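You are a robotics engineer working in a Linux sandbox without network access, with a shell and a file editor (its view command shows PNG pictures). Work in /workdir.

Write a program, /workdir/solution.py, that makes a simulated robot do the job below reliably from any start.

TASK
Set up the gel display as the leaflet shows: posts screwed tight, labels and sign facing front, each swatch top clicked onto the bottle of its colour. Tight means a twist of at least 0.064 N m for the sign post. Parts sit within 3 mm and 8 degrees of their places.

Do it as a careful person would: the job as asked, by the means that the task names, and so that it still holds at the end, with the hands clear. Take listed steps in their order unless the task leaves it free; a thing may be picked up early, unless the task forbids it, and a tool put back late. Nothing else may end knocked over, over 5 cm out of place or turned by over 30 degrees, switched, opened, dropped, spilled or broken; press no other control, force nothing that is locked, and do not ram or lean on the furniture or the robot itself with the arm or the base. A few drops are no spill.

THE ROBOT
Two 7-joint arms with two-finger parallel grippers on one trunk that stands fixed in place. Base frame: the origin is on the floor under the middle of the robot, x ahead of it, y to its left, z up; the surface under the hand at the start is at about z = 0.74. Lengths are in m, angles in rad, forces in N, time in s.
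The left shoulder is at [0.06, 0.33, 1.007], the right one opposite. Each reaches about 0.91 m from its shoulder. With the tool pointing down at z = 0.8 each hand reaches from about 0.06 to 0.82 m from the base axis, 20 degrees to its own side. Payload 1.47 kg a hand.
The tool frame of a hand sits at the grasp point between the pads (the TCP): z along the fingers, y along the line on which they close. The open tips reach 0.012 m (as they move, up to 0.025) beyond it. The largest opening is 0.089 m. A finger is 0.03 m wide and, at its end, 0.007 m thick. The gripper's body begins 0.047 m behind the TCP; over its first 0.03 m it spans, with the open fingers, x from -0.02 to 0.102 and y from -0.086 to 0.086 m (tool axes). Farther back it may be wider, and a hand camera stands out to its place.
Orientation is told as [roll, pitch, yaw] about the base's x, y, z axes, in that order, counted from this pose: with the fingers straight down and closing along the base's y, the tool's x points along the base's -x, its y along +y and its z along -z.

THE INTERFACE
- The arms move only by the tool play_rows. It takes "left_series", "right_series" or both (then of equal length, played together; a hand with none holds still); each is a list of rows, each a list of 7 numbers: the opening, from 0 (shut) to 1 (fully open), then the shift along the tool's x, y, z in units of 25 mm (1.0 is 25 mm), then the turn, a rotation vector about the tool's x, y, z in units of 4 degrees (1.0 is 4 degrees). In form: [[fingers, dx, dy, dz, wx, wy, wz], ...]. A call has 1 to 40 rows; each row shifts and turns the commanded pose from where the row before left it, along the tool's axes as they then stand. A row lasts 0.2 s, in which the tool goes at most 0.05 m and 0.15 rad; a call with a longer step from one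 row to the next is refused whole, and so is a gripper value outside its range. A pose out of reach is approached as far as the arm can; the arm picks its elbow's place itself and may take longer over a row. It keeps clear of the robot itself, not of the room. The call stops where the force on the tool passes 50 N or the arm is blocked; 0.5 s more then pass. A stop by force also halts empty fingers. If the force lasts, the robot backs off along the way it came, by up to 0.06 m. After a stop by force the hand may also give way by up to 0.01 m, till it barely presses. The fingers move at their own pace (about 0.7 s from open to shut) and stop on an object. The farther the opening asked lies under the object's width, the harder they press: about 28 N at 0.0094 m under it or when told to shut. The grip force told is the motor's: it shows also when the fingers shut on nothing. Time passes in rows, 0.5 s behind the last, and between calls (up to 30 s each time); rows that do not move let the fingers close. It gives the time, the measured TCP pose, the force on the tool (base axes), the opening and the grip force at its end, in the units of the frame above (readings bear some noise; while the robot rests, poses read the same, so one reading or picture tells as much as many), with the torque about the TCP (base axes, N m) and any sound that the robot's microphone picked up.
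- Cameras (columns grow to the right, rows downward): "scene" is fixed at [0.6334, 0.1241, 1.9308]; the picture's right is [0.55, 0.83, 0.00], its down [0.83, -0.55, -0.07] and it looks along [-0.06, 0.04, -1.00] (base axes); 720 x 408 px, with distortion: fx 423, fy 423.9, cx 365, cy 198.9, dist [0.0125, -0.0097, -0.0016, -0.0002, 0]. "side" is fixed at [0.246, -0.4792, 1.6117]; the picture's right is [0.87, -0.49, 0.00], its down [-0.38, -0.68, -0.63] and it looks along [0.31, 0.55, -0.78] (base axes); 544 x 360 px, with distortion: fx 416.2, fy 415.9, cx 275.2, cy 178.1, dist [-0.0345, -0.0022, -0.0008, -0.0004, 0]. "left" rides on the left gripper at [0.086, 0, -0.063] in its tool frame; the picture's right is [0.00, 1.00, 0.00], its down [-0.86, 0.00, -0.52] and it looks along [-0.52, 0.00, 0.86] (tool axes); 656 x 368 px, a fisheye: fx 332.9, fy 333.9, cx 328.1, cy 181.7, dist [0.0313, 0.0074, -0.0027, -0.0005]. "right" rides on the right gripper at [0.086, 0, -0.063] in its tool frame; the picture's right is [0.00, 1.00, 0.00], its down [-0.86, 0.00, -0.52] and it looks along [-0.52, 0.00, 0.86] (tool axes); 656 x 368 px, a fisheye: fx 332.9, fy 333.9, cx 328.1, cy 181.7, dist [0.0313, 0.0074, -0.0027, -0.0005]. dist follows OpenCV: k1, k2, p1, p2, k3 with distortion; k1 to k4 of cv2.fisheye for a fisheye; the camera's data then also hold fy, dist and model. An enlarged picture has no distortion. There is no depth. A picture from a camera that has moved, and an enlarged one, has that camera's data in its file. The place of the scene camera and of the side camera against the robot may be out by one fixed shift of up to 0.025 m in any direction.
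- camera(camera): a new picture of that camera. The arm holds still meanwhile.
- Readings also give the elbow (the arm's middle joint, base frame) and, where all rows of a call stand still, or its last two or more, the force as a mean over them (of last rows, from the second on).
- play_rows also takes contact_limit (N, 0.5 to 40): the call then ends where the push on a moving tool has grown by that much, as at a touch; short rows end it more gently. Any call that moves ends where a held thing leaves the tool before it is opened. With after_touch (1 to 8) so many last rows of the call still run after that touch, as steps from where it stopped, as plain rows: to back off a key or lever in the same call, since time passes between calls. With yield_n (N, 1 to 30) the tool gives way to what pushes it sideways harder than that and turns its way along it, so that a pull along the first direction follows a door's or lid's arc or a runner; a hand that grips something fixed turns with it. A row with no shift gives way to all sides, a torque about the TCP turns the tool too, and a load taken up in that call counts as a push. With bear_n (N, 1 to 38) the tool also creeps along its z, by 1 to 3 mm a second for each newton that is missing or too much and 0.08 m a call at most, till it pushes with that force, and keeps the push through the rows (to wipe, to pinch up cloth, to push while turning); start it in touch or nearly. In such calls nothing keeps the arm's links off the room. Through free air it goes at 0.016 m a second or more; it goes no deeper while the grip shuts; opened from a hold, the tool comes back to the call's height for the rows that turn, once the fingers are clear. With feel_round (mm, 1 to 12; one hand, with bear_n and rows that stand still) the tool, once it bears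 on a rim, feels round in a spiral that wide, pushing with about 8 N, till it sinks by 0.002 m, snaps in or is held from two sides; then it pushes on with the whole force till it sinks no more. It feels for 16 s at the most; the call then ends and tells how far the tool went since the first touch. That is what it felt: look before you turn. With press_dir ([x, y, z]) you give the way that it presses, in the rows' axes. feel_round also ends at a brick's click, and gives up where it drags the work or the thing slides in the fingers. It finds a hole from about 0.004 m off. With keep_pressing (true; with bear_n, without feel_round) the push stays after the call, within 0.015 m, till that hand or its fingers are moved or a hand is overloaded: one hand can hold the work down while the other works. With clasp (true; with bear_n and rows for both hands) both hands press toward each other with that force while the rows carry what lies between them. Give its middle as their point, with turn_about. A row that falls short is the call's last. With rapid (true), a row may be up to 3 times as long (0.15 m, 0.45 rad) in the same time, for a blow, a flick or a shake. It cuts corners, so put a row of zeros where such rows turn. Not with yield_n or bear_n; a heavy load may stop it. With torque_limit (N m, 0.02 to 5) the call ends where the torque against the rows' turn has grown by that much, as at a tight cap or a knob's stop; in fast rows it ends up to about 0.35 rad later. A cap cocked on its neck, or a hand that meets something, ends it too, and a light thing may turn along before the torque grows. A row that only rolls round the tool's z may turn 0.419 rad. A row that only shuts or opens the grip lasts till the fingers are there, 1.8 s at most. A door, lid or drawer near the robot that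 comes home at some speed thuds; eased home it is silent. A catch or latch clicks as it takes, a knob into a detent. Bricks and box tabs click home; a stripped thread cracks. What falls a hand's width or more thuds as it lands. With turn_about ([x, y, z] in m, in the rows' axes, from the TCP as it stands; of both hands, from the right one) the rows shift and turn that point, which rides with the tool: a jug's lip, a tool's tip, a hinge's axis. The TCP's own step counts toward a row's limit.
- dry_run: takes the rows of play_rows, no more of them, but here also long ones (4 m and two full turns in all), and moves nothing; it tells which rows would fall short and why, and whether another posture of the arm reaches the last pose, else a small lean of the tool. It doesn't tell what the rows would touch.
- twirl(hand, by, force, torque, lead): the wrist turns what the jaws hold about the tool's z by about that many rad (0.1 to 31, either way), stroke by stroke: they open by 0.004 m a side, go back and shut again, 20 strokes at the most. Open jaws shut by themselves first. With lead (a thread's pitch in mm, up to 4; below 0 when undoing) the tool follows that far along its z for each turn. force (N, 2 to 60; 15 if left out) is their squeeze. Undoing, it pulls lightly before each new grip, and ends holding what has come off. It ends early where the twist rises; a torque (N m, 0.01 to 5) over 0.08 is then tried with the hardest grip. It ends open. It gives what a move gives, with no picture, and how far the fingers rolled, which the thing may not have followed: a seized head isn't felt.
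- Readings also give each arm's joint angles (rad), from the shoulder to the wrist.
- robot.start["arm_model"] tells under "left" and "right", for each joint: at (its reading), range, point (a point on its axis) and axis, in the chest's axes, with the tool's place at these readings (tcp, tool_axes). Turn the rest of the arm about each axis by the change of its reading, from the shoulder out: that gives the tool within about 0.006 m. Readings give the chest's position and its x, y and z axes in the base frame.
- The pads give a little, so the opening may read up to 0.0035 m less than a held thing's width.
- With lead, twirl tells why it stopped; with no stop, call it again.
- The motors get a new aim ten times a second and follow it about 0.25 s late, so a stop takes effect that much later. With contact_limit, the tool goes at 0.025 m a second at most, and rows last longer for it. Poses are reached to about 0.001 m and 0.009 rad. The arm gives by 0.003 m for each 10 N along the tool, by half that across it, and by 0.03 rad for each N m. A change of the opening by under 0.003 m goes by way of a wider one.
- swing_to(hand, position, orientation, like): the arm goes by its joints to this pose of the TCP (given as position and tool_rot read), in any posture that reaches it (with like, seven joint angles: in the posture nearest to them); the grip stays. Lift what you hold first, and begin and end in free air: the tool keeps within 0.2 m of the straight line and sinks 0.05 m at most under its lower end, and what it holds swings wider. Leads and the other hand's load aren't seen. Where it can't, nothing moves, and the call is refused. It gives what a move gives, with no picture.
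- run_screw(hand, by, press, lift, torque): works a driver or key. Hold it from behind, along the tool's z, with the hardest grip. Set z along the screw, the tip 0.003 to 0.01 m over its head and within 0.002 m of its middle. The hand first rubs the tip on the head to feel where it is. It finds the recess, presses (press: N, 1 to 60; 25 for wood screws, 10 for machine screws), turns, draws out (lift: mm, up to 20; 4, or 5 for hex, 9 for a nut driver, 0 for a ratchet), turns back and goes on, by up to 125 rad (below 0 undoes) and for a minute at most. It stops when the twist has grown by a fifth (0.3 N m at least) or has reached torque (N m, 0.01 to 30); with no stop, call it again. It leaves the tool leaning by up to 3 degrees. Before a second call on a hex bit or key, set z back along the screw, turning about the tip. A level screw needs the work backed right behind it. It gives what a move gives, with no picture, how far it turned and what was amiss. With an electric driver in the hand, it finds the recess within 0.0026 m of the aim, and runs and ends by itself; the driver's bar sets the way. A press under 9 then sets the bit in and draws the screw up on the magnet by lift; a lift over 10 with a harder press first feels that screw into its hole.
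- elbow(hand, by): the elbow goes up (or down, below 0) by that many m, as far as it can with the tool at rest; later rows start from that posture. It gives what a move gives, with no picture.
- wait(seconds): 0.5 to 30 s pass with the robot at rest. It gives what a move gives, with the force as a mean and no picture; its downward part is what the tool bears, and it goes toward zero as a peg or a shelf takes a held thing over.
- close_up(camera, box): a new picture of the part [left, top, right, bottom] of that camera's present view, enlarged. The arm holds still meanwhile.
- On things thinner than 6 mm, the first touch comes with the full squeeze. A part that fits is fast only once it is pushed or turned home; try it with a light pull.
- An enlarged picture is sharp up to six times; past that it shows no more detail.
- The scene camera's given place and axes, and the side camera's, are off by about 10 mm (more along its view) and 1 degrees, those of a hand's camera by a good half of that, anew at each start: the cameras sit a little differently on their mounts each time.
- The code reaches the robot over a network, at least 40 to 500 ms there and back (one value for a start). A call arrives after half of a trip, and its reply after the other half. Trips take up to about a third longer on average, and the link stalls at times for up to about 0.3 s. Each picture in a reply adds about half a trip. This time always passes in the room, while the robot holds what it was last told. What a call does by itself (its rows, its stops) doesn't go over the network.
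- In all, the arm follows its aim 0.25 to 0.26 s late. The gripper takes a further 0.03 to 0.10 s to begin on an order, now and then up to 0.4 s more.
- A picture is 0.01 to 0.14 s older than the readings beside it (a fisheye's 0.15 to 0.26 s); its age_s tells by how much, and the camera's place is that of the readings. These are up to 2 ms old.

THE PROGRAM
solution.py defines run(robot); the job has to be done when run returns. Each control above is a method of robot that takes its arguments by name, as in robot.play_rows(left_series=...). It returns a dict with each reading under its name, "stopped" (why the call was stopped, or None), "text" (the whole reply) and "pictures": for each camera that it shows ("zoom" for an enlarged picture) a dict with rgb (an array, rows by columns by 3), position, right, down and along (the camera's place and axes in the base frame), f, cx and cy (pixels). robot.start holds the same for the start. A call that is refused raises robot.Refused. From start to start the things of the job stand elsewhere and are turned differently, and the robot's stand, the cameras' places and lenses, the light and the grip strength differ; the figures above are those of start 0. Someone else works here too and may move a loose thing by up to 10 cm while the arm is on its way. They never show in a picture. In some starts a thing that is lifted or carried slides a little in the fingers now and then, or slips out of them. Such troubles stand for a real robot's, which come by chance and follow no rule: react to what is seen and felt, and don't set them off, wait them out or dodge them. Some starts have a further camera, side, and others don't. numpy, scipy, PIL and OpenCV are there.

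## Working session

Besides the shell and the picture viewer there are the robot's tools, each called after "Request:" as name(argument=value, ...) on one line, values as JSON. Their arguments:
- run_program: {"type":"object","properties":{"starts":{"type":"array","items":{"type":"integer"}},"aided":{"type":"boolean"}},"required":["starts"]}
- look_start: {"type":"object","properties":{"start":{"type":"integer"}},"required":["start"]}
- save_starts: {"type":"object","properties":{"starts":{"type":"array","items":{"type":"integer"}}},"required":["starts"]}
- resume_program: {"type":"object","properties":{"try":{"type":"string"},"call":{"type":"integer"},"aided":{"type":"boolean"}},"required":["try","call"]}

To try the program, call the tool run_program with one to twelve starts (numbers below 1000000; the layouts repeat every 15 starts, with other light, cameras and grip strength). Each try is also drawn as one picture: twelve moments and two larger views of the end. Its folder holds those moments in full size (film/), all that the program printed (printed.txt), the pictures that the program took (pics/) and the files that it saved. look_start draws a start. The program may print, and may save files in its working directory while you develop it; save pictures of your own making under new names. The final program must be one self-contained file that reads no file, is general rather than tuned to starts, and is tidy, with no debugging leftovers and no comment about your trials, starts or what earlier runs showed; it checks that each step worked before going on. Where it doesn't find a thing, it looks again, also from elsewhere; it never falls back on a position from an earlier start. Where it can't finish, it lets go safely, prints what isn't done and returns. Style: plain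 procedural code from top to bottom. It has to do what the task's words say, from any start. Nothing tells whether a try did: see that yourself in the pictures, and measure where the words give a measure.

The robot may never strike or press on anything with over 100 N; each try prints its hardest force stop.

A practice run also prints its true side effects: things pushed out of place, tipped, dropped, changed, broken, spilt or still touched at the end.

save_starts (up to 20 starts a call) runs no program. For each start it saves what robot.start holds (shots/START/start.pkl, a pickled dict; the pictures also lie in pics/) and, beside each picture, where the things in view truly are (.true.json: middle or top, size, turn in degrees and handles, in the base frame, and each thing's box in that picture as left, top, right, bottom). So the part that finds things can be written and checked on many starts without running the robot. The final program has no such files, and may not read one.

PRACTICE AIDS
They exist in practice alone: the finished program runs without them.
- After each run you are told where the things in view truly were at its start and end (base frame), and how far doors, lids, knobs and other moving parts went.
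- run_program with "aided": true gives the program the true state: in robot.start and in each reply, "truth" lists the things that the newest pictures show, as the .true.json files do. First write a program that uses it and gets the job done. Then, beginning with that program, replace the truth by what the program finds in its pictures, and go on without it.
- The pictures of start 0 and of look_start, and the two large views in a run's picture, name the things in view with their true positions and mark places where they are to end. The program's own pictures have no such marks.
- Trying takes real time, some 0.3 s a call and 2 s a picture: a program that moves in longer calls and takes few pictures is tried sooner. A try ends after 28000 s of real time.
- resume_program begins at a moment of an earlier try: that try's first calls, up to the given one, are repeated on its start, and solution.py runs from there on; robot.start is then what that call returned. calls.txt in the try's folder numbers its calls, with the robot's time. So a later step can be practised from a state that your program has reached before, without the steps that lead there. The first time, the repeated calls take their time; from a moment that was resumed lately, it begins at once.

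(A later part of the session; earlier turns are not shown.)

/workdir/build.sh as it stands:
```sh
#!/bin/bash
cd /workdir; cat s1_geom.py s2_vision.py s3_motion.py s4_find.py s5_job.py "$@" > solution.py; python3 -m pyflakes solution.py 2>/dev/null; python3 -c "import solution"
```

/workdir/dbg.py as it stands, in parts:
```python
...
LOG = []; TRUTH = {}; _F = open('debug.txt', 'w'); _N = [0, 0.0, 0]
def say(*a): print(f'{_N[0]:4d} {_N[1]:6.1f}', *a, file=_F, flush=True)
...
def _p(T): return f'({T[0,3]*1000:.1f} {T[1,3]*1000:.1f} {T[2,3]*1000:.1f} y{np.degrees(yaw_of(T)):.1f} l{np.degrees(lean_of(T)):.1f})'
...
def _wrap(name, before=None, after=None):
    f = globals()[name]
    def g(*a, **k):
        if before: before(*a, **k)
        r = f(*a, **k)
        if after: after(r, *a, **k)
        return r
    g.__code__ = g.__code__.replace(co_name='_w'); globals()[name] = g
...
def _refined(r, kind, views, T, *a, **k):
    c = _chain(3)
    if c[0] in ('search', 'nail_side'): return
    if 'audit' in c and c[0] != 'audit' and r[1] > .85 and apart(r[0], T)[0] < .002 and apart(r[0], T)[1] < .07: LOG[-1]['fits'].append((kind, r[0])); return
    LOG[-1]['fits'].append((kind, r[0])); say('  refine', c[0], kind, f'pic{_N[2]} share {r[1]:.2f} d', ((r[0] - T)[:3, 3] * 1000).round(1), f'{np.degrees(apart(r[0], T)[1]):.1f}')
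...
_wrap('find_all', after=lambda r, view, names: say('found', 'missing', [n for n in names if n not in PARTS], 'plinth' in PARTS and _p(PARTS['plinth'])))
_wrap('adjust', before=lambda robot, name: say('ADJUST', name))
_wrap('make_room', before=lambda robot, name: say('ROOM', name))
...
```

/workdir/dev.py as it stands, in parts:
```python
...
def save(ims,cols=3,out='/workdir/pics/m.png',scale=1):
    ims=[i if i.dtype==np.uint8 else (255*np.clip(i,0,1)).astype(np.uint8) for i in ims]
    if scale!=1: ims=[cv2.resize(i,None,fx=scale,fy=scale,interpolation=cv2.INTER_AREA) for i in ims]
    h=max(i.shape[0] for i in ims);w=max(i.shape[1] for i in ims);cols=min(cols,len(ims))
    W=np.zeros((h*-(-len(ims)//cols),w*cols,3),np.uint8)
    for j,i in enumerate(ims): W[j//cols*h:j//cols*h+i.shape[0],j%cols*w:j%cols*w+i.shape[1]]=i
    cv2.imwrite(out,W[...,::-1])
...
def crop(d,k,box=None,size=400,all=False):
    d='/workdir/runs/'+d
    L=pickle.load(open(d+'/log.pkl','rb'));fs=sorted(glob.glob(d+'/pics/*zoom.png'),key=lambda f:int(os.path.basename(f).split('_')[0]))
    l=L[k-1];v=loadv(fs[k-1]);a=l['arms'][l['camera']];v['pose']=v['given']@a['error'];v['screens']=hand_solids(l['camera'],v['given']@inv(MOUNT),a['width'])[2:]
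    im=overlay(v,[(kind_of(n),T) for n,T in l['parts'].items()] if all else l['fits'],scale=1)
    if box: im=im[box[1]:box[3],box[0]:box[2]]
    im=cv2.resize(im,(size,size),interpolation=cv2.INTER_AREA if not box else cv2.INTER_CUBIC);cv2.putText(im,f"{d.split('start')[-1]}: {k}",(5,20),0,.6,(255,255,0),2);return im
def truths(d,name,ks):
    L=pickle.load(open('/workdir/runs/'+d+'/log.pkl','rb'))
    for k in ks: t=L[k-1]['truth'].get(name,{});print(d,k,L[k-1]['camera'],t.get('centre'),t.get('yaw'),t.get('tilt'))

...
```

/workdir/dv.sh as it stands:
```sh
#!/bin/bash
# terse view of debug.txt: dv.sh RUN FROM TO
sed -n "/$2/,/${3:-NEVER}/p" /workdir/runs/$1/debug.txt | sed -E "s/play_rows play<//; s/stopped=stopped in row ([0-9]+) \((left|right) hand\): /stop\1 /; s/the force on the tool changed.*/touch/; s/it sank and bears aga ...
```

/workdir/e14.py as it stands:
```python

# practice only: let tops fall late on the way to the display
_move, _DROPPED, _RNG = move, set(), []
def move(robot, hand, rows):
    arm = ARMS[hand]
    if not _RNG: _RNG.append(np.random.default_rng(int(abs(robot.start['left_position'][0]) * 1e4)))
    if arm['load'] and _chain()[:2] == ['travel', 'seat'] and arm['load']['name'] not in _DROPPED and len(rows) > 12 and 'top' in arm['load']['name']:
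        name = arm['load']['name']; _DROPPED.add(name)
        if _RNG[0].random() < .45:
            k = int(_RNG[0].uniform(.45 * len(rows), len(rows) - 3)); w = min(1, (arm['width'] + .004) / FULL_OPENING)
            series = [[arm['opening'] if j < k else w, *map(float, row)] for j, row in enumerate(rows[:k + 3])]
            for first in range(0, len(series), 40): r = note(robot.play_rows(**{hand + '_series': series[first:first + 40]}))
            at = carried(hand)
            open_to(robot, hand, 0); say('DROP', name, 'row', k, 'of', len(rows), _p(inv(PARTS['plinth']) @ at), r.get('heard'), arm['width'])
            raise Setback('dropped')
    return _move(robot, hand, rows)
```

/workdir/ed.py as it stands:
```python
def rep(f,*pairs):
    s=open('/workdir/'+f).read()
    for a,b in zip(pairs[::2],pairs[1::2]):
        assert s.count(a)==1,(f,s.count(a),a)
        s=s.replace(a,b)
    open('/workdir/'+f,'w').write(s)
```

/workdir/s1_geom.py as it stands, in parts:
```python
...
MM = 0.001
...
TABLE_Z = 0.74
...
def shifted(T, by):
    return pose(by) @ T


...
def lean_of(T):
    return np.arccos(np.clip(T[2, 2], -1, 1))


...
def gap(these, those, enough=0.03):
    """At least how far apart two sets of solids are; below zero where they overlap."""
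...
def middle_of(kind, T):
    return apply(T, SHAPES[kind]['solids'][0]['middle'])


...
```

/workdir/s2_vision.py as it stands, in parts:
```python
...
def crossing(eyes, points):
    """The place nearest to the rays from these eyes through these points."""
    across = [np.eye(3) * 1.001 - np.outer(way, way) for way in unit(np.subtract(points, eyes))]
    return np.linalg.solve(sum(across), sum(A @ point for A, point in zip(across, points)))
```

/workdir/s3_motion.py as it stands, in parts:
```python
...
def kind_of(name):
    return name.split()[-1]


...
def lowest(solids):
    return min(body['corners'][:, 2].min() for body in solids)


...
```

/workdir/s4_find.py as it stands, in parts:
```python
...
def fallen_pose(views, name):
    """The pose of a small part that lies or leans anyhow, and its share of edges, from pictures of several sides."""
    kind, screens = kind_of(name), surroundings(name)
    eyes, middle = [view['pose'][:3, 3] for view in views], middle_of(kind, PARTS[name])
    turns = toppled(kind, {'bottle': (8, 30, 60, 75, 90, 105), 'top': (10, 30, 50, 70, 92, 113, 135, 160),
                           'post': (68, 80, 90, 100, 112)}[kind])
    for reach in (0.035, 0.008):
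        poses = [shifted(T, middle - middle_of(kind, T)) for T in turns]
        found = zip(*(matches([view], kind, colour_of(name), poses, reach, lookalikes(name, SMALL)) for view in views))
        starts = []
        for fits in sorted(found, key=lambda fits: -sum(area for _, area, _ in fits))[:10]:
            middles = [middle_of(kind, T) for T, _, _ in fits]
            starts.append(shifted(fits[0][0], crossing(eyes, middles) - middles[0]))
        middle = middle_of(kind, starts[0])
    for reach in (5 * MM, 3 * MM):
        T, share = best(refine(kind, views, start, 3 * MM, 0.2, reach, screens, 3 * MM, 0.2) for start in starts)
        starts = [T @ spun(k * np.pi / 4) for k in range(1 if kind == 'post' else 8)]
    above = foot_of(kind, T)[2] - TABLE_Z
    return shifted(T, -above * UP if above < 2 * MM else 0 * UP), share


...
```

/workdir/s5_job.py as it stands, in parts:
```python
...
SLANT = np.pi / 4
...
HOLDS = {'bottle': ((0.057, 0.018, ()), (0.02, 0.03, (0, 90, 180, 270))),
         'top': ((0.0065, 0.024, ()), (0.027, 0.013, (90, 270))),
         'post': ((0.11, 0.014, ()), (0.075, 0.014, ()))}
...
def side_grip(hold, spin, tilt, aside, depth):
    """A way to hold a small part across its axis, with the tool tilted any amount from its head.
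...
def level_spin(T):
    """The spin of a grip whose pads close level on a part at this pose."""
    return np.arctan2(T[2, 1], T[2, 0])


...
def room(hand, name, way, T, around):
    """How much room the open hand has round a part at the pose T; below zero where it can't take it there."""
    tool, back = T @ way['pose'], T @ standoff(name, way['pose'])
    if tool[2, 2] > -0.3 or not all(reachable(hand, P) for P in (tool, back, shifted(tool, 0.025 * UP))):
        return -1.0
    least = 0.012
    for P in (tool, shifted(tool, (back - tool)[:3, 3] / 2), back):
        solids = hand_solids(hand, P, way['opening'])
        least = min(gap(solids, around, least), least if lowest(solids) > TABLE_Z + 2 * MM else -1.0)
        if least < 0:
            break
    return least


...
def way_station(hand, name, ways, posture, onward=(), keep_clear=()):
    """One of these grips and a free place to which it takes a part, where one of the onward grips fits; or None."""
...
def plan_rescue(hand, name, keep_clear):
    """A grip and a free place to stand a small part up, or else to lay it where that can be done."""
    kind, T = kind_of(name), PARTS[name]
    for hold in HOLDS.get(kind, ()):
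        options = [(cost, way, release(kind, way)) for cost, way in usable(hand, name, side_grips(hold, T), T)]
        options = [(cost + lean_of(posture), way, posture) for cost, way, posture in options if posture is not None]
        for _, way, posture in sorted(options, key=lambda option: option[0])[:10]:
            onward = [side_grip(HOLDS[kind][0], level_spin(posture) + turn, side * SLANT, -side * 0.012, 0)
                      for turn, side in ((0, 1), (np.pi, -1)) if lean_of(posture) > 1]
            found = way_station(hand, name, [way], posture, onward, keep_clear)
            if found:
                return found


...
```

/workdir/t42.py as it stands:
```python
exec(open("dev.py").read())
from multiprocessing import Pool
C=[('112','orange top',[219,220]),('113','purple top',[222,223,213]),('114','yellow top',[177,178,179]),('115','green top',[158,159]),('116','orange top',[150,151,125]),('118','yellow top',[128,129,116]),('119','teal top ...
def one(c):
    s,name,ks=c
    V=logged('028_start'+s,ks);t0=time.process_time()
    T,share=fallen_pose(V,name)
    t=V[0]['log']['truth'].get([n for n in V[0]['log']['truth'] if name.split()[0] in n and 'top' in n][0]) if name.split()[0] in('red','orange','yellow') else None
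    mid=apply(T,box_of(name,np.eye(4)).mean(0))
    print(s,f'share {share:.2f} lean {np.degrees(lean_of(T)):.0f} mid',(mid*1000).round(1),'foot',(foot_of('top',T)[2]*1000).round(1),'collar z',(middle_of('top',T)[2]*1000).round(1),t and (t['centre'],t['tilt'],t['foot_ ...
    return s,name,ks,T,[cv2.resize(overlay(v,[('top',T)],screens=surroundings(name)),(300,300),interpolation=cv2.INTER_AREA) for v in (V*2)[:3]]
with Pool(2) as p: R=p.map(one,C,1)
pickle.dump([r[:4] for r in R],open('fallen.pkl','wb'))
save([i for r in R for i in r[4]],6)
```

```bash
cd /workdir && export OMP_NUM_THREADS=1 && cat > p5.py <<'EOF'
from ed import rep
rep('s5_job.py','''            onward = [side_grip(HOLDS[kind][0], level_spin(posture) + turn, side * SLANT, -side * 0.012, 0)
                      for turn, side in ((0, 1), (np.pi, -1)) if lean_of(posture) > 1]
            found = way_station(hand, name, [way], posture, onward, keep_clear)
''','''            slanted = side_grip(HOLDS[kind][0], level_spin(posture) + np.pi, -SLANT, 0.012, 1.5 * MM)
            found = way_station(hand, name, [way], posture, [slanted] if lean_of(posture) > 1 else [], keep_clear)
''',
'''        least = min(gap(solids, around, least), least if lowest(solids) > TABLE_Z + 2 * MM else -1.0)
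        if least < 0:
            break
''','''        if lowest(solids) < TABLE_Z + 2 * MM or lowest(solids[:2]) < TABLE_Z + 0.01:
            return -1.0
        least = gap(solids, around, least)
        if least < 0:
            break
''')
EOF
python3 p5.py; ./build.sh;  timeout 560 python3 t30.py | sed -E 's/->\([-0-9.]+,[-0-9.]+,/(/g; s/resc //g' | cut -c1-110 | grep -v "green top"; python3 mock.py 0 1 4 5 7 11 14 | grep -c FAIL
```

```text
('purple bottle', 0.76, -0.03, 0, 0) purBr57 (l90) purBr33 (l0) purBr cpu 24
('purple bottle', 0.76, -0.03, 45, 1) purB57 (l90) purB33 (l0) purB cpu 8
('purple bottle', 0.76, -0.03, 90, 2) purBr46 (l90) purBr33 (l0) purBr cpu 6
('purple bottle', 0.76, -0.03, 135, 3) purBr55 (l90) purBr43 (l0) purBr cpu 7
('purple bottle', 0.76, -0.03, 225, 0) purBr48 (l90) purBr33 (l0) purBr cpu 7
('purple bottle', 0.76, -0.03, 270, 1) purBr42 (l90) purBr33 (l0) purBr cpu 6
('purple bottle', 0.8, 0.47, 0, 0) purB43 (l0) purB cpu 3
('purple bottle', 0.8, 0.47, 45, 1) purB57 (l90) purB33 (l0) purB cpu 7
('purple bottle', 0.8, 0.47, 90, 2) purB55 (l90) purB33 (l0) purB cpu 6
('purple bottle', 0.8, 0.47, 135, 3) purB55 (l90) purB33 (l0) purB cpu 5
('purple bottle', 0.8, 0.47, 225, 0) purB33 (l0) purB cpu 3
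('purple bottle', 0.8, 0.47, 270, 1) purB33 (l0) purB cpu 3
('second post', 0.76, -0.03, 0, 0) ROOM yelB (l0) ROOM bluT (l0) ROOM FAIL Setback('no grip was found for the 
('second post', 0.76, -0.03, 45, 1) secPl82 (l90) secPl60 (l0) secPl cpu 12
('second post', 0.76, -0.03, 90, 2) secP75 (l90) secP60 (l0) secP cpu 9
('second post', 0.76, -0.03, 135, 3) secP82 (l90) secP60 (l0) secP cpu 8
('second post', 0.76, -0.03, 225, 0) secPl64 (l90) secPl60 (l0) secPl cpu 11
('second post', 0.76, -0.03, 270, 1) secP66 (l90) secP60 (l0) secP cpu 10
('second post', 0.8, 0.47, 0, 0) ROOM redB (l0) ROOM FAIL Setback('no grip was found for the second post') @fe
('second post', 0.8, 0.47, 45, 1) secPl82 (l90) secPl60 (l0) secPl cpu 8
('second post', 0.8, 0.47, 90, 2) secPl82 (l90) secPl60 (l0) secPl cpu 8
('second post', 0.8, 0.47, 135, 3) secPl82 (l90) secPl60 (l0) secPl cpu 8
('second post', 0.8, 0.47, 225, 0) secPl60 (l0) secPl cpu 5
('second post', 0.8, 0.47, 270, 1) secPl60 (l0) secPl cpu 5
0
```

```bash
cd /workdir && export OMP_NUM_THREADS=1 && cat > p6.py <<'EOF'
from ed import rep
rep('s4_find.py','''        starts = []
        for fits in sorted(found, key=lambda fits: -sum(area for _, area, _ in fits))[:10]:
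            middles = [middle_of(kind, T) for T, _, _ in fits]
            starts.append(shifted(fits[0][0], crossing(eyes, middles) - middles[0]))
        middle''','''        starts = []
        for fits in sorted(found, key=lambda fits: -sum(area for _, area, _ in fits))[:10]:
            middles = [middle_of(kind, T) for T, _, _ in fits]
            if sum(area > 0 for _, area, _ in fits) > 1:
                starts.append(shifted(fits[0][0], crossing(eyes, middles) - middles[0]))
        if not starts:
            return None, 0.0
        middle''')
rep('dbg.py',"if c[0] in ('search', 'nail_side'): return","if c[0] in ('search', 'nail_side', 'fallen_pose') or c[:2] == ['best', 'search']: return\n    if c[0] == 'best': c = c[1:]\n    if c[0] == 'fallen_pose': return",
"_wrap('adjust',","""def _fallen(r, views, name):
    say('  fallen', f'pic{_N[2]} share {r[1]:.2f}', r[0] is not None and _p(r[0]))
    for l in LOG[-3:]: l['fits'] += [(kind_of(name), r[0])] if r[0] is not None else []
_wrap('fallen_pose', after=_fallen)
_wrap('plan_rescue', after=lambda r, hand, name, *a: say('  rescue', hand, r and f"w {r[0]['width']} tilt {np.degrees(r[0]['tilt']):.0f} -> {_p(r[1])}"))
_wrap('adjust',""")
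EOF
python3 p6.py; python3 t42.py | cut -c1-60; ./build.sh dbg.py e14.py
```

```text
112 share 0.90 lean 88 mid [ 438.3 -282.2  752.8] foot 740.0
113 share 0.90 lean 1 mid [528.7 -95.4 780.3] foot 762.1 col
114 share 0.64 lean 87 mid [564.  -45.6 767.4] foot 754.6 co
115 share 0.84 lean 118 mid [ 439.1 -286.2  749.9] foot 740.
116 share 0.94 lean 84 mid [421.1 -98.  768.2] foot 754.5 co
118 share 0.79 lean 2 mid [489.5 -18.8 822.2] foot 803.7 col
119 share 0.89 lean 39 mid [568.   66.6 798. ] foot 776.5 co
```

Request:
run_program(starts=[112,113,114,115,116,118,119,120], aided=true)

```text
start 112: the program ran to its end; ended at 2581 s after 829 calls; force stops 0; side effects: none; picture: runs/029_start112/film.png
truly, at the start (base frame, m): display plinth middle [0.533, 0.041, 0.757], turned 85.0 degrees; display sign middle [0.814, -0.228, 0.777], turned -92.0 degrees; display riser middle [0.799, 0.145, 0.761], turned 80.0 degrees; red gel bottle middle [0.555, 0.303, 0.776], turned -74.0 degrees; orange gel bottle middle [0.635, 0.291, 0.776], turned -118.0 degrees; yellow gel bottle middle [0.688, 0.111, 0.776], turned -54.0 degrees; green gel bottle middle [0.624, 0.453, 0.776], turned -99.0 degrees; teal gel bottle middle [0.608, 0.23, 0.776], turned -52.0 degrees; blue gel bottle middle [0.709, 0.258, 0.776], turned -108.0 degrees; purple gel bottle middle [0.555, 0.408, 0.776], turned 73.0 degrees; pink gel bottle middle [0.698, 0.371, 0.776], turned -168.0 degrees; sign post middle [0.759, -0.181, 0.829], turned -92.0 degrees; sign post middle [0.757, -0.271, 0.829], turned -92.0 degrees; red swatch top middle [0.508, -0.176, 0.758], turned -125.0 degrees; orange swatch top middle [0.693, -0.369, 0.758], turned -68.0 degrees; yellow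 swatch top middle [0.703, -0.091, 0.758], turned -91.0 degrees
truly, at the end (base frame, m): display plinth middle [0.497, 0.026, 0.757], turned 99.0 degrees; display sign middle [0.437, 0.016, 0.94], turned 99.0 degrees; display riser middle [0.479, 0.023, 0.783], turned -81.0 degrees; red gel bottle middle [0.493, -0.069, 0.832], turned 99.0 degrees; orange gel bottle middle [0.483, -0.008, 0.832], turned 98.0 degrees; yellow gel bottle middle [0.475, 0.054, 0.832], turned 99.0 degrees; green gel bottle middle [0.464, 0.114, 0.832], turned 99.0 degrees; teal gel bottle middle [0.556, -0.059, 0.79], turned 99.0 degrees; blue gel bottle middle [0.546, 0.002, 0.79], turned 99.0 degrees; purple gel bottle middle [0.537, 0.064, 0.79], turned 99.0 degrees; pink gel bottle middle [0.527, 0.124, 0.79], turned 100.0 degrees; sign post middle [0.419, 0.125, 0.842], turned -38.0 degrees; sign post middle [0.454, -0.093, 0.842], turned -75.0 degrees; red swatch top middle [0.493, -0.069, 0.876], turned 97.0 degrees; orange swatch top middle [0.483, -0.008, 0.876], turned 99.0 degrees; yellow swatch top middle [0.475, 0.054, 0.876], turned 99.0 degrees
Setback: dropped
Setback: dropped
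Setback: dropped
The display is set up.

start 113: the program ran to its end; ended at 2734 s after 922 calls; force stops 0; side effects: none; picture: runs/029_start113/film.png
truly, at the start (base frame, m): display plinth middle [0.664, -0.119, 0.757], turned -7.0 degrees; display sign middle [0.794, -0.427, 0.777], turned -100.0 degrees; display riser middle [0.907, 0.277, 0.761], turned -12.0 degrees; red gel bottle middle [0.792, 0.163, 0.776], turned -81.0 degrees; orange gel bottle middle [0.514, 0.155, 0.776], turned -97.0 degrees; yellow gel bottle middle [0.774, 0.11, 0.776], turned -72.0 degrees; green gel bottle middle [0.505, 0.249, 0.776], turned -39.0 degrees; teal gel bottle middle [0.662, 0.133, 0.776], turned -124.0 degrees; blue gel bottle middle [0.709, 0.069, 0.776], turned -135.0 degrees; purple gel bottle middle [0.633, 0.284, 0.776], turned -124.0 degrees; pink gel bottle middle [0.711, 0.346, 0.776], turned 82.0 degrees; sign post middle [0.747, -0.373, 0.829], turned -100.0 degrees; sign post middle [0.732, -0.462, 0.829], turned -100.0 degrees; red swatch top middle [0.487, -0.335, 0.758], turned -97.0 degrees; orange swatch top middle [0.668, -0.45, 0.758], turned -93.0 degrees; yellow swatch top middle [0.667, -0.265, 0.758], turned -99.0 degrees
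truly, at the end (base frame, m): display plinth middle [0.489, -0.021, 0.757], turned -9.0 degrees; display sign middle [0.499, 0.04, 0.94], turned -9.0 degrees; display riser middle [0.491, -0.003, 0.783], turned 171.0 degrees; red gel bottle middle [0.4, 0.01, 0.832], turned -8.0 degrees; orange gel bottle middle [0.461, 0.001, 0.832], turned -9.0 degrees; yellow gel bottle middle [0.521, -0.009, 0.832], turned -9.0 degrees; green gel bottle middle [0.582, -0.018, 0.832], turned -9.0 degrees; teal gel bottle middle [0.39, -0.052, 0.79], turned -9.0 degrees; blue gel bottle middle [0.452, -0.061, 0.79], turned -9.0 degrees; purple gel bottle middle [0.513, -0.072, 0.79], turned -9.0 degrees; pink gel bottle middle [0.574, -0.081, 0.79], turned -9.0 degrees; sign post middle [0.607, 0.023, 0.842], turned -68.0 degrees; sign post middle [0.389, 0.057, 0.842], turned -12.0 degrees; red swatch top middle [0.4, 0.01, 0.876], turned -10.0 degrees; orange swatch top middle [0.461, 0.001, 0.876], turned -8.0 degrees; yellow swatch top middle [0.521, -0.009, 0.876], turned -10.0 degrees
Setback: the riser has moved
Setback: dropped
Setback: dropped
Setback: dropped
Setback: dropped
Setback: dropped
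The display is set up.

start 114: the program ran to its end; ended at 1304 s after 387 calls; force stops 0; side effects: none; picture: runs/029_start114/film.png
truly, at the start (base frame, m): display plinth middle [0.556, 0.031, 0.757], turned -5.0 degrees; display sign middle [0.801, -0.329, 0.777], turned -102.0 degrees; display riser middle [0.859, 0.427, 0.761], turned -81.0 degrees; red gel bottle middle [0.712, 0.351, 0.776], turned -77.0 degrees; orange gel bottle middle [0.528, 0.292, 0.776], turned -142.0 degrees; yellow gel bottle middle [0.759, 0.132, 0.776], turned -116.0 degrees; green gel bottle middle [0.512, 0.421, 0.776], turned -122.0 degrees; teal gel bottle middle [0.612, 0.26, 0.776], turned -47.0 degrees; blue gel bottle middle [0.734, 0.294, 0.776], turned -109.0 degrees; purple gel bottle middle [0.586, 0.358, 0.776], turned -125.0 degrees; pink gel bottle middle [0.585, 0.42, 0.776], turned -72.0 degrees; sign post middle [0.756, -0.273, 0.829], turned -102.0 degrees; sign post middle [0.737, -0.361, 0.829], turned -102.0 degrees; red swatch top middle [0.571, -0.277, 0.758], turned -66.0 degrees; orange swatch top middle [0.647, -0.368, 0.758], turned 22.0 degrees; yellow swatch top middle [0.723, -0.129, 0.758], turned -102.0 degrees
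truly, at the end (base frame, m): display plinth middle [0.471, 0.008, 0.757], turned -7.0 degrees; display sign middle [0.801, -0.329, 0.777], turned -102.0 degrees; display riser middle [0.474, 0.026, 0.783], turned -7.0 degrees; red gel bottle middle [0.382, 0.038, 0.832], turned -7.0 degrees; orange gel bottle middle [0.443, 0.03, 0.832], turned -7.0 degrees; yellow gel bottle middle [0.504, 0.022, 0.832], turned -7.0 degrees; green gel bottle middle [0.567, 0.015, 0.832], turned -7.0 degrees; teal gel bottle middle [0.612, 0.26, 0.776], turned -47.0 degrees; blue gel bottle middle [0.734, 0.294, 0.776], turned -109.0 degrees; purple gel bottle middle [0.586, 0.358, 0.776], turned -125.0 degrees; pink gel bottle middle [0.585, 0.42, 0.776], turned -72.0 degrees; sign post middle [0.588, 0.055, 0.842], turned -63.0 degrees; sign post middle [0.369, 0.082, 0.842], turned -53.0 degrees; red swatch top middle [0.377, -0.035, 0.766], turned -147.0 degrees; orange swatch top middle [0.647, -0.368, 0.758], turned 22.0 degrees; yellow swatch top middle [0.723, -0.129, 0.758], turned -102.0 degrees
Setback: dropped
Setback: no grip was found for the red top
Setback: no grip was found for the red top
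Setback: no grip was found for the red top
Setback: no grip was found for the red top
Not done: red top, orange top, yellow top, green top, teal bottle, blue bottle, purple bottle, pink bottle, teal top, blue top, purple top, pink top, sign

start 115: the program ran to its end; ended at 2670 s after 854 calls; force stops 0; side effects: none; picture: runs/029_start115/film.png
truly, at the start (base frame, m): display plinth middle [0.499, 0.145, 0.757], turned -22.0 degrees; display sign middle [0.819, -0.136, 0.777], turned -84.0 degrees; display riser middle [0.857, 0.525, 0.761], turned 27.0 degrees; red gel bottle middle [0.767, 0.374, 0.776], turned -46.0 degrees; orange gel bottle middle [0.534, 0.386, 0.776], turned -39.0 degrees; yellow gel bottle middle [0.685, 0.304, 0.776], turned 80.0 degrees; green gel bottle middle [0.559, 0.52, 0.776], turned -123.0 degrees; teal gel bottle middle [0.6, 0.31, 0.776], turned -70.0 degrees; blue gel bottle middle [0.664, 0.368, 0.776], turned -113.0 degrees; purple gel bottle middle [0.498, 0.457, 0.776], turned -74.0 degrees; pink gel bottle middle [0.576, 0.459, 0.776], turned -124.0 degrees; sign post middle [0.759, -0.097, 0.829], turned -84.0 degrees; sign post middle [0.769, -0.187, 0.829], turned -84.0 degrees; red swatch top middle [0.487, -0.139, 0.758], turned -108.0 degrees; orange swatch top middle [0.704, -0.263, 0.758], turned -96.0 degrees; yellow swatch top middle [0.556, -0.089, 0.758], turned -103.0 degrees
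truly, at the end (base frame, m): display plinth middle [0.434, 0.071, 0.757], turned -56.0 degrees; display sign middle [0.485, 0.105, 0.94], turned -57.0 degrees; display riser middle [0.449, 0.08, 0.783], turned 124.0 degrees; red gel bottle middle [0.398, 0.157, 0.832], turned -57.0 degrees; orange gel bottle middle [0.432, 0.105, 0.832], turned -57.0 degrees; yellow gel bottle middle [0.466, 0.054, 0.832], turned -57.0 degrees; green gel bottle middle [0.5, 0.003, 0.832], turned -56.0 degrees; teal gel bottle middle [0.344, 0.123, 0.79], turned -56.0 degrees; blue gel bottle middle [0.379, 0.071, 0.79], turned -57.0 degrees; purple gel bottle middle [0.412, 0.019, 0.79], turned -57.0 degrees; pink gel bottle middle [0.447, -0.033, 0.79], turned -56.0 degrees; sign post middle [0.546, 0.013, 0.842], turned -48.0 degrees; sign post middle [0.424, 0.196, 0.842], turned -48.0 degrees; red swatch top middle [0.398, 0.157, 0.876], turned -56.0 degrees; orange swatch top middle [0.432, 0.105, 0.876], turned -54.0 degrees; yellow swatch top middle [0.466, 0.054, 0.876], turned -55.0 degrees
Setback: the yellow top is not where it was seen
Setback: dropped
Setback: dropped
The display is set up.

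start 116: the program ran to its end; ended at 2815 s after 936 calls; force stops 0; side effects: none; picture: runs/029_start116/film.png
truly, at the start (base frame, m): display plinth middle [0.633, 0.15, 0.757], turned 90.0 degrees; display sign middle [0.805, -0.195, 0.777], turned -95.0 degrees; display riser middle [0.792, 0.54, 0.761], turned 82.0 degrees; red gel bottle middle [0.687, 0.441, 0.776], turned 47.0 degrees; orange gel bottle middle [0.468, 0.341, 0.776], turned -93.0 degrees; yellow gel bottle middle [0.75, 0.235, 0.776], turned -77.0 degrees; green gel bottle middle [0.538, 0.499, 0.776], turned -64.0 degrees; teal gel bottle middle [0.477, 0.262, 0.776], turned -82.0 degrees; blue gel bottle middle [0.582, 0.333, 0.776], turned -98.0 degrees; purple gel bottle middle [0.612, 0.442, 0.776], turned 95.0 degrees; pink gel bottle middle [0.58, 0.55, 0.776], turned -93.0 degrees; sign post middle [0.753, -0.146, 0.829], turned -95.0 degrees; sign post middle [0.746, -0.235, 0.829], turned -95.0 degrees; red swatch top middle [0.544, -0.095, 0.758], turned 128.0 degrees; orange swatch top middle [0.557, -0.211, 0.758], turned -69.0 degrees; yellow swatch top middle [0.752, 0.0, 0.758], turned -99.0 degrees
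truly, at the end (base frame, m): display plinth middle [0.451, 0.029, 0.757], turned 64.0 degrees; display sign middle [0.397, 0.056, 0.94], turned 64.0 degrees; display riser middle [0.435, 0.037, 0.783], turned -116.0 degrees; red gel bottle middle [0.395, -0.047, 0.832], turned 67.0 degrees; orange gel bottle middle [0.421, 0.008, 0.832], turned 64.0 degrees; yellow gel bottle middle [0.447, 0.065, 0.832], turned 64.0 degrees; green gel bottle middle [0.475, 0.12, 0.832], turned 66.0 degrees; teal gel bottle middle [0.451, -0.075, 0.79], turned 64.0 degrees; blue gel bottle middle [0.479, -0.019, 0.79], turned 64.0 degrees; purple gel bottle middle [0.506, 0.036, 0.79], turned 65.0 degrees; pink gel bottle middle [0.533, 0.093, 0.79], turned 65.0 degrees; sign post middle [0.444, 0.155, 0.842], turned -70.0 degrees; sign post middle [0.348, -0.043, 0.842], turned -73.0 degrees; red swatch top middle [0.395, -0.047, 0.876], turned 64.0 degrees; orange swatch top middle [0.421, 0.008, 0.876], turned 64.0 degrees; yellow swatch top middle [0.447, 0.065, 0.876], turned 65.0 degrees
Setback: dropped
Setback: the right hand met something at the red top
Setback: the red top is not where it was seen
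Setback: dropped
Setback: dropped
Setback: dropped
The display is set up.

start 118: the program ran to its end; ended at 2059 s after 658 calls; force stops 0; side effects: none; picture: runs/029_start118/film.png
truly, at the start (base frame, m): display plinth middle [0.491, 0.022, 0.757], turned -172.0 degrees; display sign middle [0.795, -0.212, 0.777], turned -91.0 degrees; display riser middle [0.905, 0.254, 0.761], turned -1.0 degrees; red gel bottle middle [0.747, 0.378, 0.776], turned -72.0 degrees; orange gel bottle middle [0.528, 0.246, 0.776], turned -92.0 degrees; yellow gel bottle middle [0.705, 0.085, 0.776], turned 97.0 degrees; green gel bottle middle [0.548, 0.451, 0.776], turned 26.0 degrees; teal gel bottle middle [0.686, 0.186, 0.776], turned -65.0 degrees; blue gel bottle middle [0.697, 0.253, 0.776], turned -67.0 degrees; purple gel bottle middle [0.589, 0.312, 0.776], turned -95.0 degrees; pink gel bottle middle [0.581, 0.382, 0.776], turned -74.0 degrees; sign post middle [0.74, -0.166, 0.829], turned -91.0 degrees; sign post middle [0.739, -0.256, 0.829], turned -91.0 degrees; red swatch top middle [0.517, -0.264, 0.758], turned 30.0 degrees; orange swatch top middle [0.753, -0.388, 0.758], turned -74.0 degrees; yellow swatch top middle [0.623, -0.113, 0.758], turned -163.0 degrees
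truly, at the end (base frame, m): display plinth middle [0.491, 0.022, 0.757], turned -172.0 degrees; display sign middle [0.795, -0.212, 0.777], turned -91.0 degrees; display riser middle [0.493, 0.005, 0.783], turned -172.0 degrees; red gel bottle middle [0.586, 0.018, 0.832], turned -172.0 degrees; orange gel bottle middle [0.523, 0.01, 0.832], turned -171.0 degrees; yellow gel bottle middle [0.462, 0.0, 0.832], turned -172.0 degrees; green gel bottle middle [0.401, -0.009, 0.832], turned -172.0 degrees; teal gel bottle middle [0.576, 0.081, 0.79], turned -172.0 degrees; blue gel bottle middle [0.516, 0.072, 0.79], turned -172.0 degrees; purple gel bottle middle [0.454, 0.063, 0.79], turned -172.0 degrees; pink gel bottle middle [0.392, 0.055, 0.79], turned -171.0 degrees; sign post middle [0.391, -0.054, 0.842], turned -77.0 degrees; sign post middle [0.608, -0.022, 0.842], turned -80.0 degrees; red swatch top middle [0.586, 0.018, 0.876], turned -174.0 degrees; orange swatch top middle [0.523, 0.01, 0.876], turned -172.0 degrees; yellow swatch top middle [0.462, 0.0, 0.876], turned -172.0 degrees
Setback: the riser has moved
Setback: dropped
Setback: dropped
Setback: dropped
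Setback: no grip was found for the teal top
Setback: no grip was found for the teal top
Setback: no grip was found for the teal top
Setback: no grip was found for the teal top
Not done: teal top, blue top, purple top, pink top, sign

start 119: the program ran to its end; ended at 2858 s after 924 calls; force stops 0; side effects: none; picture: runs/029_start119/film.png
truly, at the start (base frame, m): display plinth middle [0.612, 0.106, 0.757], turned -170.0 degrees; display sign middle [0.788, -0.197, 0.777], turned -91.0 degrees; display riser middle [0.838, 0.357, 0.761], turned 86.0 degrees; red gel bottle middle [0.752, 0.483, 0.776], turned -116.0 degrees; orange gel bottle middle [0.568, 0.42, 0.776], turned -86.0 degrees; yellow gel bottle middle [0.684, 0.245, 0.776], turned -100.0 degrees; green gel bottle middle [0.501, 0.485, 0.776], turned -109.0 degrees; teal gel bottle middle [0.573, 0.31, 0.776], turned -85.0 degrees; blue gel bottle middle [0.735, 0.32, 0.776], turned -76.0 degrees; purple gel bottle middle [0.647, 0.405, 0.776], turned -154.0 degrees; pink gel bottle middle [0.646, 0.523, 0.776], turned -116.0 degrees; sign post middle [0.733, -0.151, 0.829], turned -91.0 degrees; sign post middle [0.732, -0.241, 0.829], turned -91.0 degrees; red swatch top middle [0.512, -0.19, 0.758], turned 35.0 degrees; orange swatch top middle [0.676, -0.274, 0.758], turned -82.0 degrees; yellow swatch top middle [0.658, -0.05, 0.758], turned -102.0 degrees
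truly, at the end (base frame, m): display plinth middle [0.47, 0.034, 0.757], turned -169.0 degrees; display sign middle [0.827, -0.197, 0.753], turned -91.0 degrees; display riser middle [0.474, 0.017, 0.783], turned -170.0 degrees; red gel bottle middle [0.566, 0.034, 0.832], turned -170.0 degrees; orange gel bottle middle [0.504, 0.023, 0.832], turned -169.0 degrees; yellow gel bottle middle [0.444, 0.012, 0.832], turned -169.0 degrees; green gel bottle middle [0.383, 0.001, 0.832], turned -169.0 degrees; teal gel bottle middle [0.553, 0.096, 0.79], turned -169.0 degrees; blue gel bottle middle [0.493, 0.085, 0.79], turned -169.0 degrees; purple gel bottle middle [0.432, 0.074, 0.79], turned -169.0 degrees; pink gel bottle middle [0.371, 0.063, 0.79], turned -169.0 degrees; sign post middle [0.374, -0.046, 0.842], turned -74.0 degrees; sign post middle [0.59, -0.005, 0.842], turned -72.0 degrees; red swatch top middle [0.566, 0.034, 0.876], turned -169.0 degrees; orange swatch top middle [0.504, 0.023, 0.876], turned -168.0 degrees; yellow swatch top middle [0.444, 0.012, 0.876], turned -168.0 degrees
Setback: the riser has moved
Setback: dropped
Setback: dropped
Setback: dropped
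Setback: the right hand was stopped: stopped in row 9 (right hand): the held thing left the tool; t
Setback: the sign was not seen
Setback: the sign was not seen
Setback: the sign was not seen
Setback: the sign was not seen
Not done: sign

start 120: the program ran to its end; ended at 2944 s after 952 calls; force stops 0; side effects: none; picture: runs/029_start120/film.png
truly, at the start (base frame, m): display plinth middle [0.716, 0.171, 0.757], turned -173.0 degrees; display sign middle [0.795, -0.126, 0.777], turned -82.0 degrees; display riser middle [0.834, 0.529, 0.761], turned 106.0 degrees; red gel bottle middle [0.763, 0.357, 0.776], turned -90.0 degrees; orange gel bottle middle [0.527, 0.378, 0.776], turned -68.0 degrees; yellow gel bottle middle [0.726, 0.303, 0.776], turned -77.0 degrees; green gel bottle middle [0.739, 0.405, 0.776], turned -8.0 degrees; teal gel bottle middle [0.534, 0.223, 0.776], turned -94.0 degrees; blue gel bottle middle [0.681, 0.382, 0.776], turned -80.0 degrees; purple gel bottle middle [0.734, 0.488, 0.776], turned -92.0 degrees; pink gel bottle middle [0.674, 0.503, 0.776], turned -58.0 degrees; sign post middle [0.733, -0.09, 0.829], turned -82.0 degrees; sign post middle [0.746, -0.179, 0.829], turned -82.0 degrees; red swatch top middle [0.552, -0.122, 0.758], turned -108.0 degrees; orange swatch top middle [0.665, -0.291, 0.758], turned -58.0 degrees; yellow swatch top middle [0.66, -0.047, 0.758], turned 55.0 degrees
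truly, at the end (base frame, m): display plinth middle [0.454, 0.062, 0.757], turned -172.0 degrees; display sign middle [0.461, 0.001, 0.94], turned -172.0 degrees; display riser middle [0.456, 0.045, 0.783], turned 7.0 degrees; red gel bottle middle [0.547, 0.057, 0.832], turned -172.0 degrees; orange gel bottle middle [0.487, 0.048, 0.832], turned -173.0 degrees; yellow gel bottle middle [0.425, 0.041, 0.832], turned -172.0 degrees; green gel bottle middle [0.364, 0.033, 0.832], turned -172.0 degrees; teal gel bottle middle [0.539, 0.121, 0.79], turned -172.0 degrees; blue gel bottle middle [0.477, 0.112, 0.79], turned -172.0 degrees; purple gel bottle middle [0.417, 0.103, 0.79], turned -171.0 degrees; pink gel bottle middle [0.356, 0.095, 0.79], turned -172.0 degrees; sign post middle [0.353, -0.013, 0.842], turned -70.0 degrees; sign post middle [0.571, 0.017, 0.842], turned -68.0 degrees; red swatch top middle [0.547, 0.057, 0.876], turned -172.0 degrees; orange swatch top middle [0.487, 0.048, 0.876], turned -172.0 degrees; yellow swatch top middle [0.425, 0.041, 0.876], turned -170.0 degrees
Setback: dropped
Setback: dropped
Setback: dropped
Setback: dropped
Setback: dropped
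The display is set up.
```

```bash
cd /workdir && export OMP_NUM_THREADS=1 && for s in 113 118 119; do grep -B4 -m1 "SETBACK the riser has moved" runs/029_start$s/debug.txt | cut -c1-150; done; echo; ./dv.sh 029_start114 'DROP' 'SETBACK no grip' | grep -v "refine see_at\|refine audit" | head -20; echo;  grep -B12 -m1 "SETBACK no grip" runs/029_start118/debug.txt | cut -c1-150; echo; ./dv.sh 029_start119 'INSTALL sign' 'SETBACK the sign' | grep -v "refine see_at\|refine audit" | head -20
```

```text
 174  700.7  inspected riser (400.3 281.1 740.0 y60.1 l0.0) true (401 281 740 y-120 l0)
 174  700.7  close_on left riser cost 0 roll -1.19
 176  705.4   elbow travel<close_on<take_hold {'by': 0.3} z 0.9042 F [0.1, 0.8, -1.1] w 0.0665 [-0.1 -0.5  0.5  2.7  0.3  1.  -2.1]
 178  713.5   refine close_on riser pic51 share 0.23 d [ 1.3 -2.8  0. ] 0.7
 178  713.5 SETBACK the riser has moved close_on<take_hold<pick_up<fetch<install<work<carry_on<traced<attempt
 112  493.5   refine measure_standing riser pic34 share 0.98 d [0. 0. 0.] 0.0
 112  493.5  inspected riser (905.1 254.4 740.0 y-0.5 l0.0) true (905 254 740 y-1 l0)
 112  493.5  close_on left riser cost 40 roll -0.14
 115  501.8   refine close_on riser pic35 share 0.00 d [-0.2 -3.6  0. ] 0.7
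 115  501.8 SETBACK the riser has moved close_on<take_hold<pick_up<fetch<install<work<carry_on<traced<attempt
 138  618.3   refine measure_standing riser pic42 share 0.99 d [-0. -0.  0.] 0.0
 138  618.3  inspected riser (837.6 357.8 740.0 y85.9 l0.0) true (838 357 740 y86 l0)
 138  618.3  close_on left riser cost 30 roll 0.15
 141  626.8   refine close_on riser pic43 share 0.01 d [-0.8  0.8  0. ] 0.2
 141  626.8 SETBACK the riser has moved close_on<take_hold<pick_up<fetch<install<work<carry_on<traced<attempt

 274 942.3 DROP red top row 24 of 32 (-91.1 17.6 182.3 y0.1 l0.3) thud 0.0
 274 942.3 SETBACK dropped move<travel<seat<fetch<work<carry_on<traced<attempt
 283 955.2 refine survey plinth pic78 share 1.00 d [-1.2 0.2 0. ] 0.1
 284 957.9 elbow travel<audit<survey {'by': 0.3} z 1.0158 F [0.3, 0.9, -0.4] w 0.04 [-0.6 -0.7 -0.3 2.5 -0.2 1.4 0.2]
 287 968.2 elbow travel<audit<survey {'by': 0.3} z 1.0229 F [-0.2, -0.4, -0.3] w 0.04 [ 0.2 -0.7 0.3 2.5 0.3 1. 2.3]
 291 978.5 AUDIT there 7 fitted 7
 291 978.5 found missing [] (470.6 8.1 740.0 y-6.7 l0.0)
 291 978.5 ASIDE red top
 300 1010.6 fallen pic85 share 0.89 (366.0 -20.0 765.1 y-147.7 l88.8)
 300 1010.6 inspected red top (366.0 -20.0 765.1 y-147.7 l88.8) true (377 -35 749 y-147 l90)
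 302 1028.5 rescue right None
 302 1028.5 rescue left None
 302 1028.5 ROOM red top
 302 1028.5 SETBACK no grip was found for the red top make_room<clear_display<work<carry_on<traced<attempt<attempt

 553 1667.1   elbow travel<look_at<see_at_place {'by': 0.3} z 1.0262 F [-0.3, -0.7, 0.3] w 0.041 [ 0.3 -0.6  0.2  2.5  0.2  1.   2.4]
 555 1672.2   refine see_at_place top pic149 share 0.26 d [-4.   4.6  0. ] 5.1
 555 1672.2   refine see_at_place top pic149 share 0.16 d [ 3.6 -0.9  0. ] 1.5
 555 1672.2 AUDIT there 15 fitted 15
 555 1672.2 found missing [] (491.9 22.0 740.0 y-171.8 l0.0)
 555 1672.2 ASIDE teal top
 558 1688.6   elbow travel<look_at<measure_standing {'by': 0.3} z 1.0176 F [0.0, 0.8, -0.7] w 0.0399 [-0.6 -0.7 -0.2  2.5 -0.2  1.4  0.2]
 567 1717.7   fallen pic153 share 0.88 (579.8 -18.6 760.7 y-144.8 l2.8)
 567 1717.7  inspected teal top (579.8 -18.6 760.7 y-144.8 l2.8) 
 569 1736.8   rescue right None
 569 1736.8   rescue left None
 569 1736.8 ROOM teal top
 569 1736.8 SETBACK no grip was found for the teal top make_room<clear_display<work<carry_on<traced<attempt<attempt

 789 2480.2 INSTALL sign
 791 2486.9 refine measure_standing sign pic200 share 0.99 d [1.7 0.9 0. ] 0.2
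 791 2486.9 refine measure_standing sign pic200 share 0.99 d [ 7.6 -2.8 0. ] 0.2
 791 2486.9 refine measure_standing sign pic200 share 0.99 d [-4.3 4.6 0. ] 0.2
 794 2498.2 refine measure_standing sign pic201 share 1.00 d [-0.1 0.3 0. ] 0.1
 794 2498.2 refine measure_standing sign pic201 share 0.85 d [0.8 2.2 0. ] 0.1
 794 2498.2 refine measure_standing sign pic201 share 1.00 d [-0.1 0.3 0. ] 0.1
 794 2498.2 refine measure_standing sign pic201 share 0.99 d [0. 0. 0.] 0.0
 794 2498.2 inspected sign (788.7 -195.6 750.0 y-90.9 l0.0) true (788 -197 750 y-91 l0)
 794 2498.2 close_on right sign cost 15 roll -1.36
 798 2511.7 refine close_on sign pic202 share 1.00 d [-0.2 -0. 0. ] 0.1
 799 2515.4 close_on<take_hold cl5 z 0.8033 F [-0.1, 0.4, -0.2] w 0.0497
 800 2517.2 width 0.0142 err [-0.7 0. 0.9] lag [ 0.2 -0.8 2.2] [-0.4 -1.4 1.2]
 803 2520.8 load pic203 share 0.99 d [ 0.1 -0. -0.9] 0.1 true-fit [-0.3 -1.2 1.4]
 804 2523.9 move<move {} z 0.9356 F [0.0, -1.2, 0.1] w 0.0001 stop9 the held thing left the tool; the commanded pose is now the
 804 2523.9 SETBACK the right hand was stopped: stopped in row 9 (right hand): the held thing left the tool; the commanded pose is now the measured one move<move<travel<s
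 813 2538.3 refine survey plinth pic207 share 0.97 d [0.9 0.4 0. ] 0.3
 819 2559.9 AUDIT there 19 fitted 19
 819 2559.9 found missing ['sign'] (469.7 35.4 740.0 y-169.4 l0.0)
 821 2568.3 found missing ['sign'] (469.7 35.4 740.0 y-169.4 l0.0)
```

```bash
cd /workdir && export OMP_NUM_THREADS=1 && cat > t45.py <<'EOF'
exec(open("dev.py").read())
ims=[crop('029_start113',51),crop('029_start118',35),crop('029_start119',43),crop('029_start119',208,all=True)]
ims+=[crop('029_start114',k) for k in (82,83,84,85)]+[crop('029_start118',k) for k in (150,151,152,153)]
save(ims,4)
for s,k in (('113',51),('118',35),('119',43)): truths('029_start'+s,'display riser',[k-1,k,k+4])
truths('029_start119','display sign',[203,207,210])
EOF
python3 t45.py; for s in 113 118 119; do grep -A22 -m1 "SETBACK the riser has moved" runs/029_start$s/debug.txt | grep "inspected riser" | head -1; done
```

```text
029_start113 50 left [0.401, 0.281, 0.761] -120.0 0
029_start113 51 left [0.455, 0.355, 0.761] -119.0 0
029_start113 55 scene [0.455, 0.355, 0.761] -119.0 0
029_start118 34 left [0.905, 0.254, 0.761] -1.0 0
029_start118 35 left [0.963, 0.332, 0.761] -2.0 0
029_start118 39 scene [0.963, 0.332, 0.761] -2.0 0
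029_start119 42 left [0.838, 0.357, 0.761] 86.0 0
029_start119 43 left [0.929, 0.394, 0.761] 83.0 0
029_start119 47 scene [0.929, 0.394, 0.761] 83.0 0
029_start119 203 right [0.789, -0.197, 0.803] -91.0 10
029_start119 207 scene [0.827, -0.197, 0.753] -91.0 103
029_start119 210 left [0.827, -0.197, 0.753] -91.0 103
 199  784.4  inspected riser (453.9 354.9 740.0 y60.9 l0.0) true (455 355 740 y-119 l0)
 136  565.9  inspected riser (963.4 332.1 740.0 y177.7 l0.0) true (963 332 740 y-2 l0)
 160  690.5  inspected riser (929.1 394.9 740.0 y83.2 l0.0) true (929 394 740 y83 l0)
```

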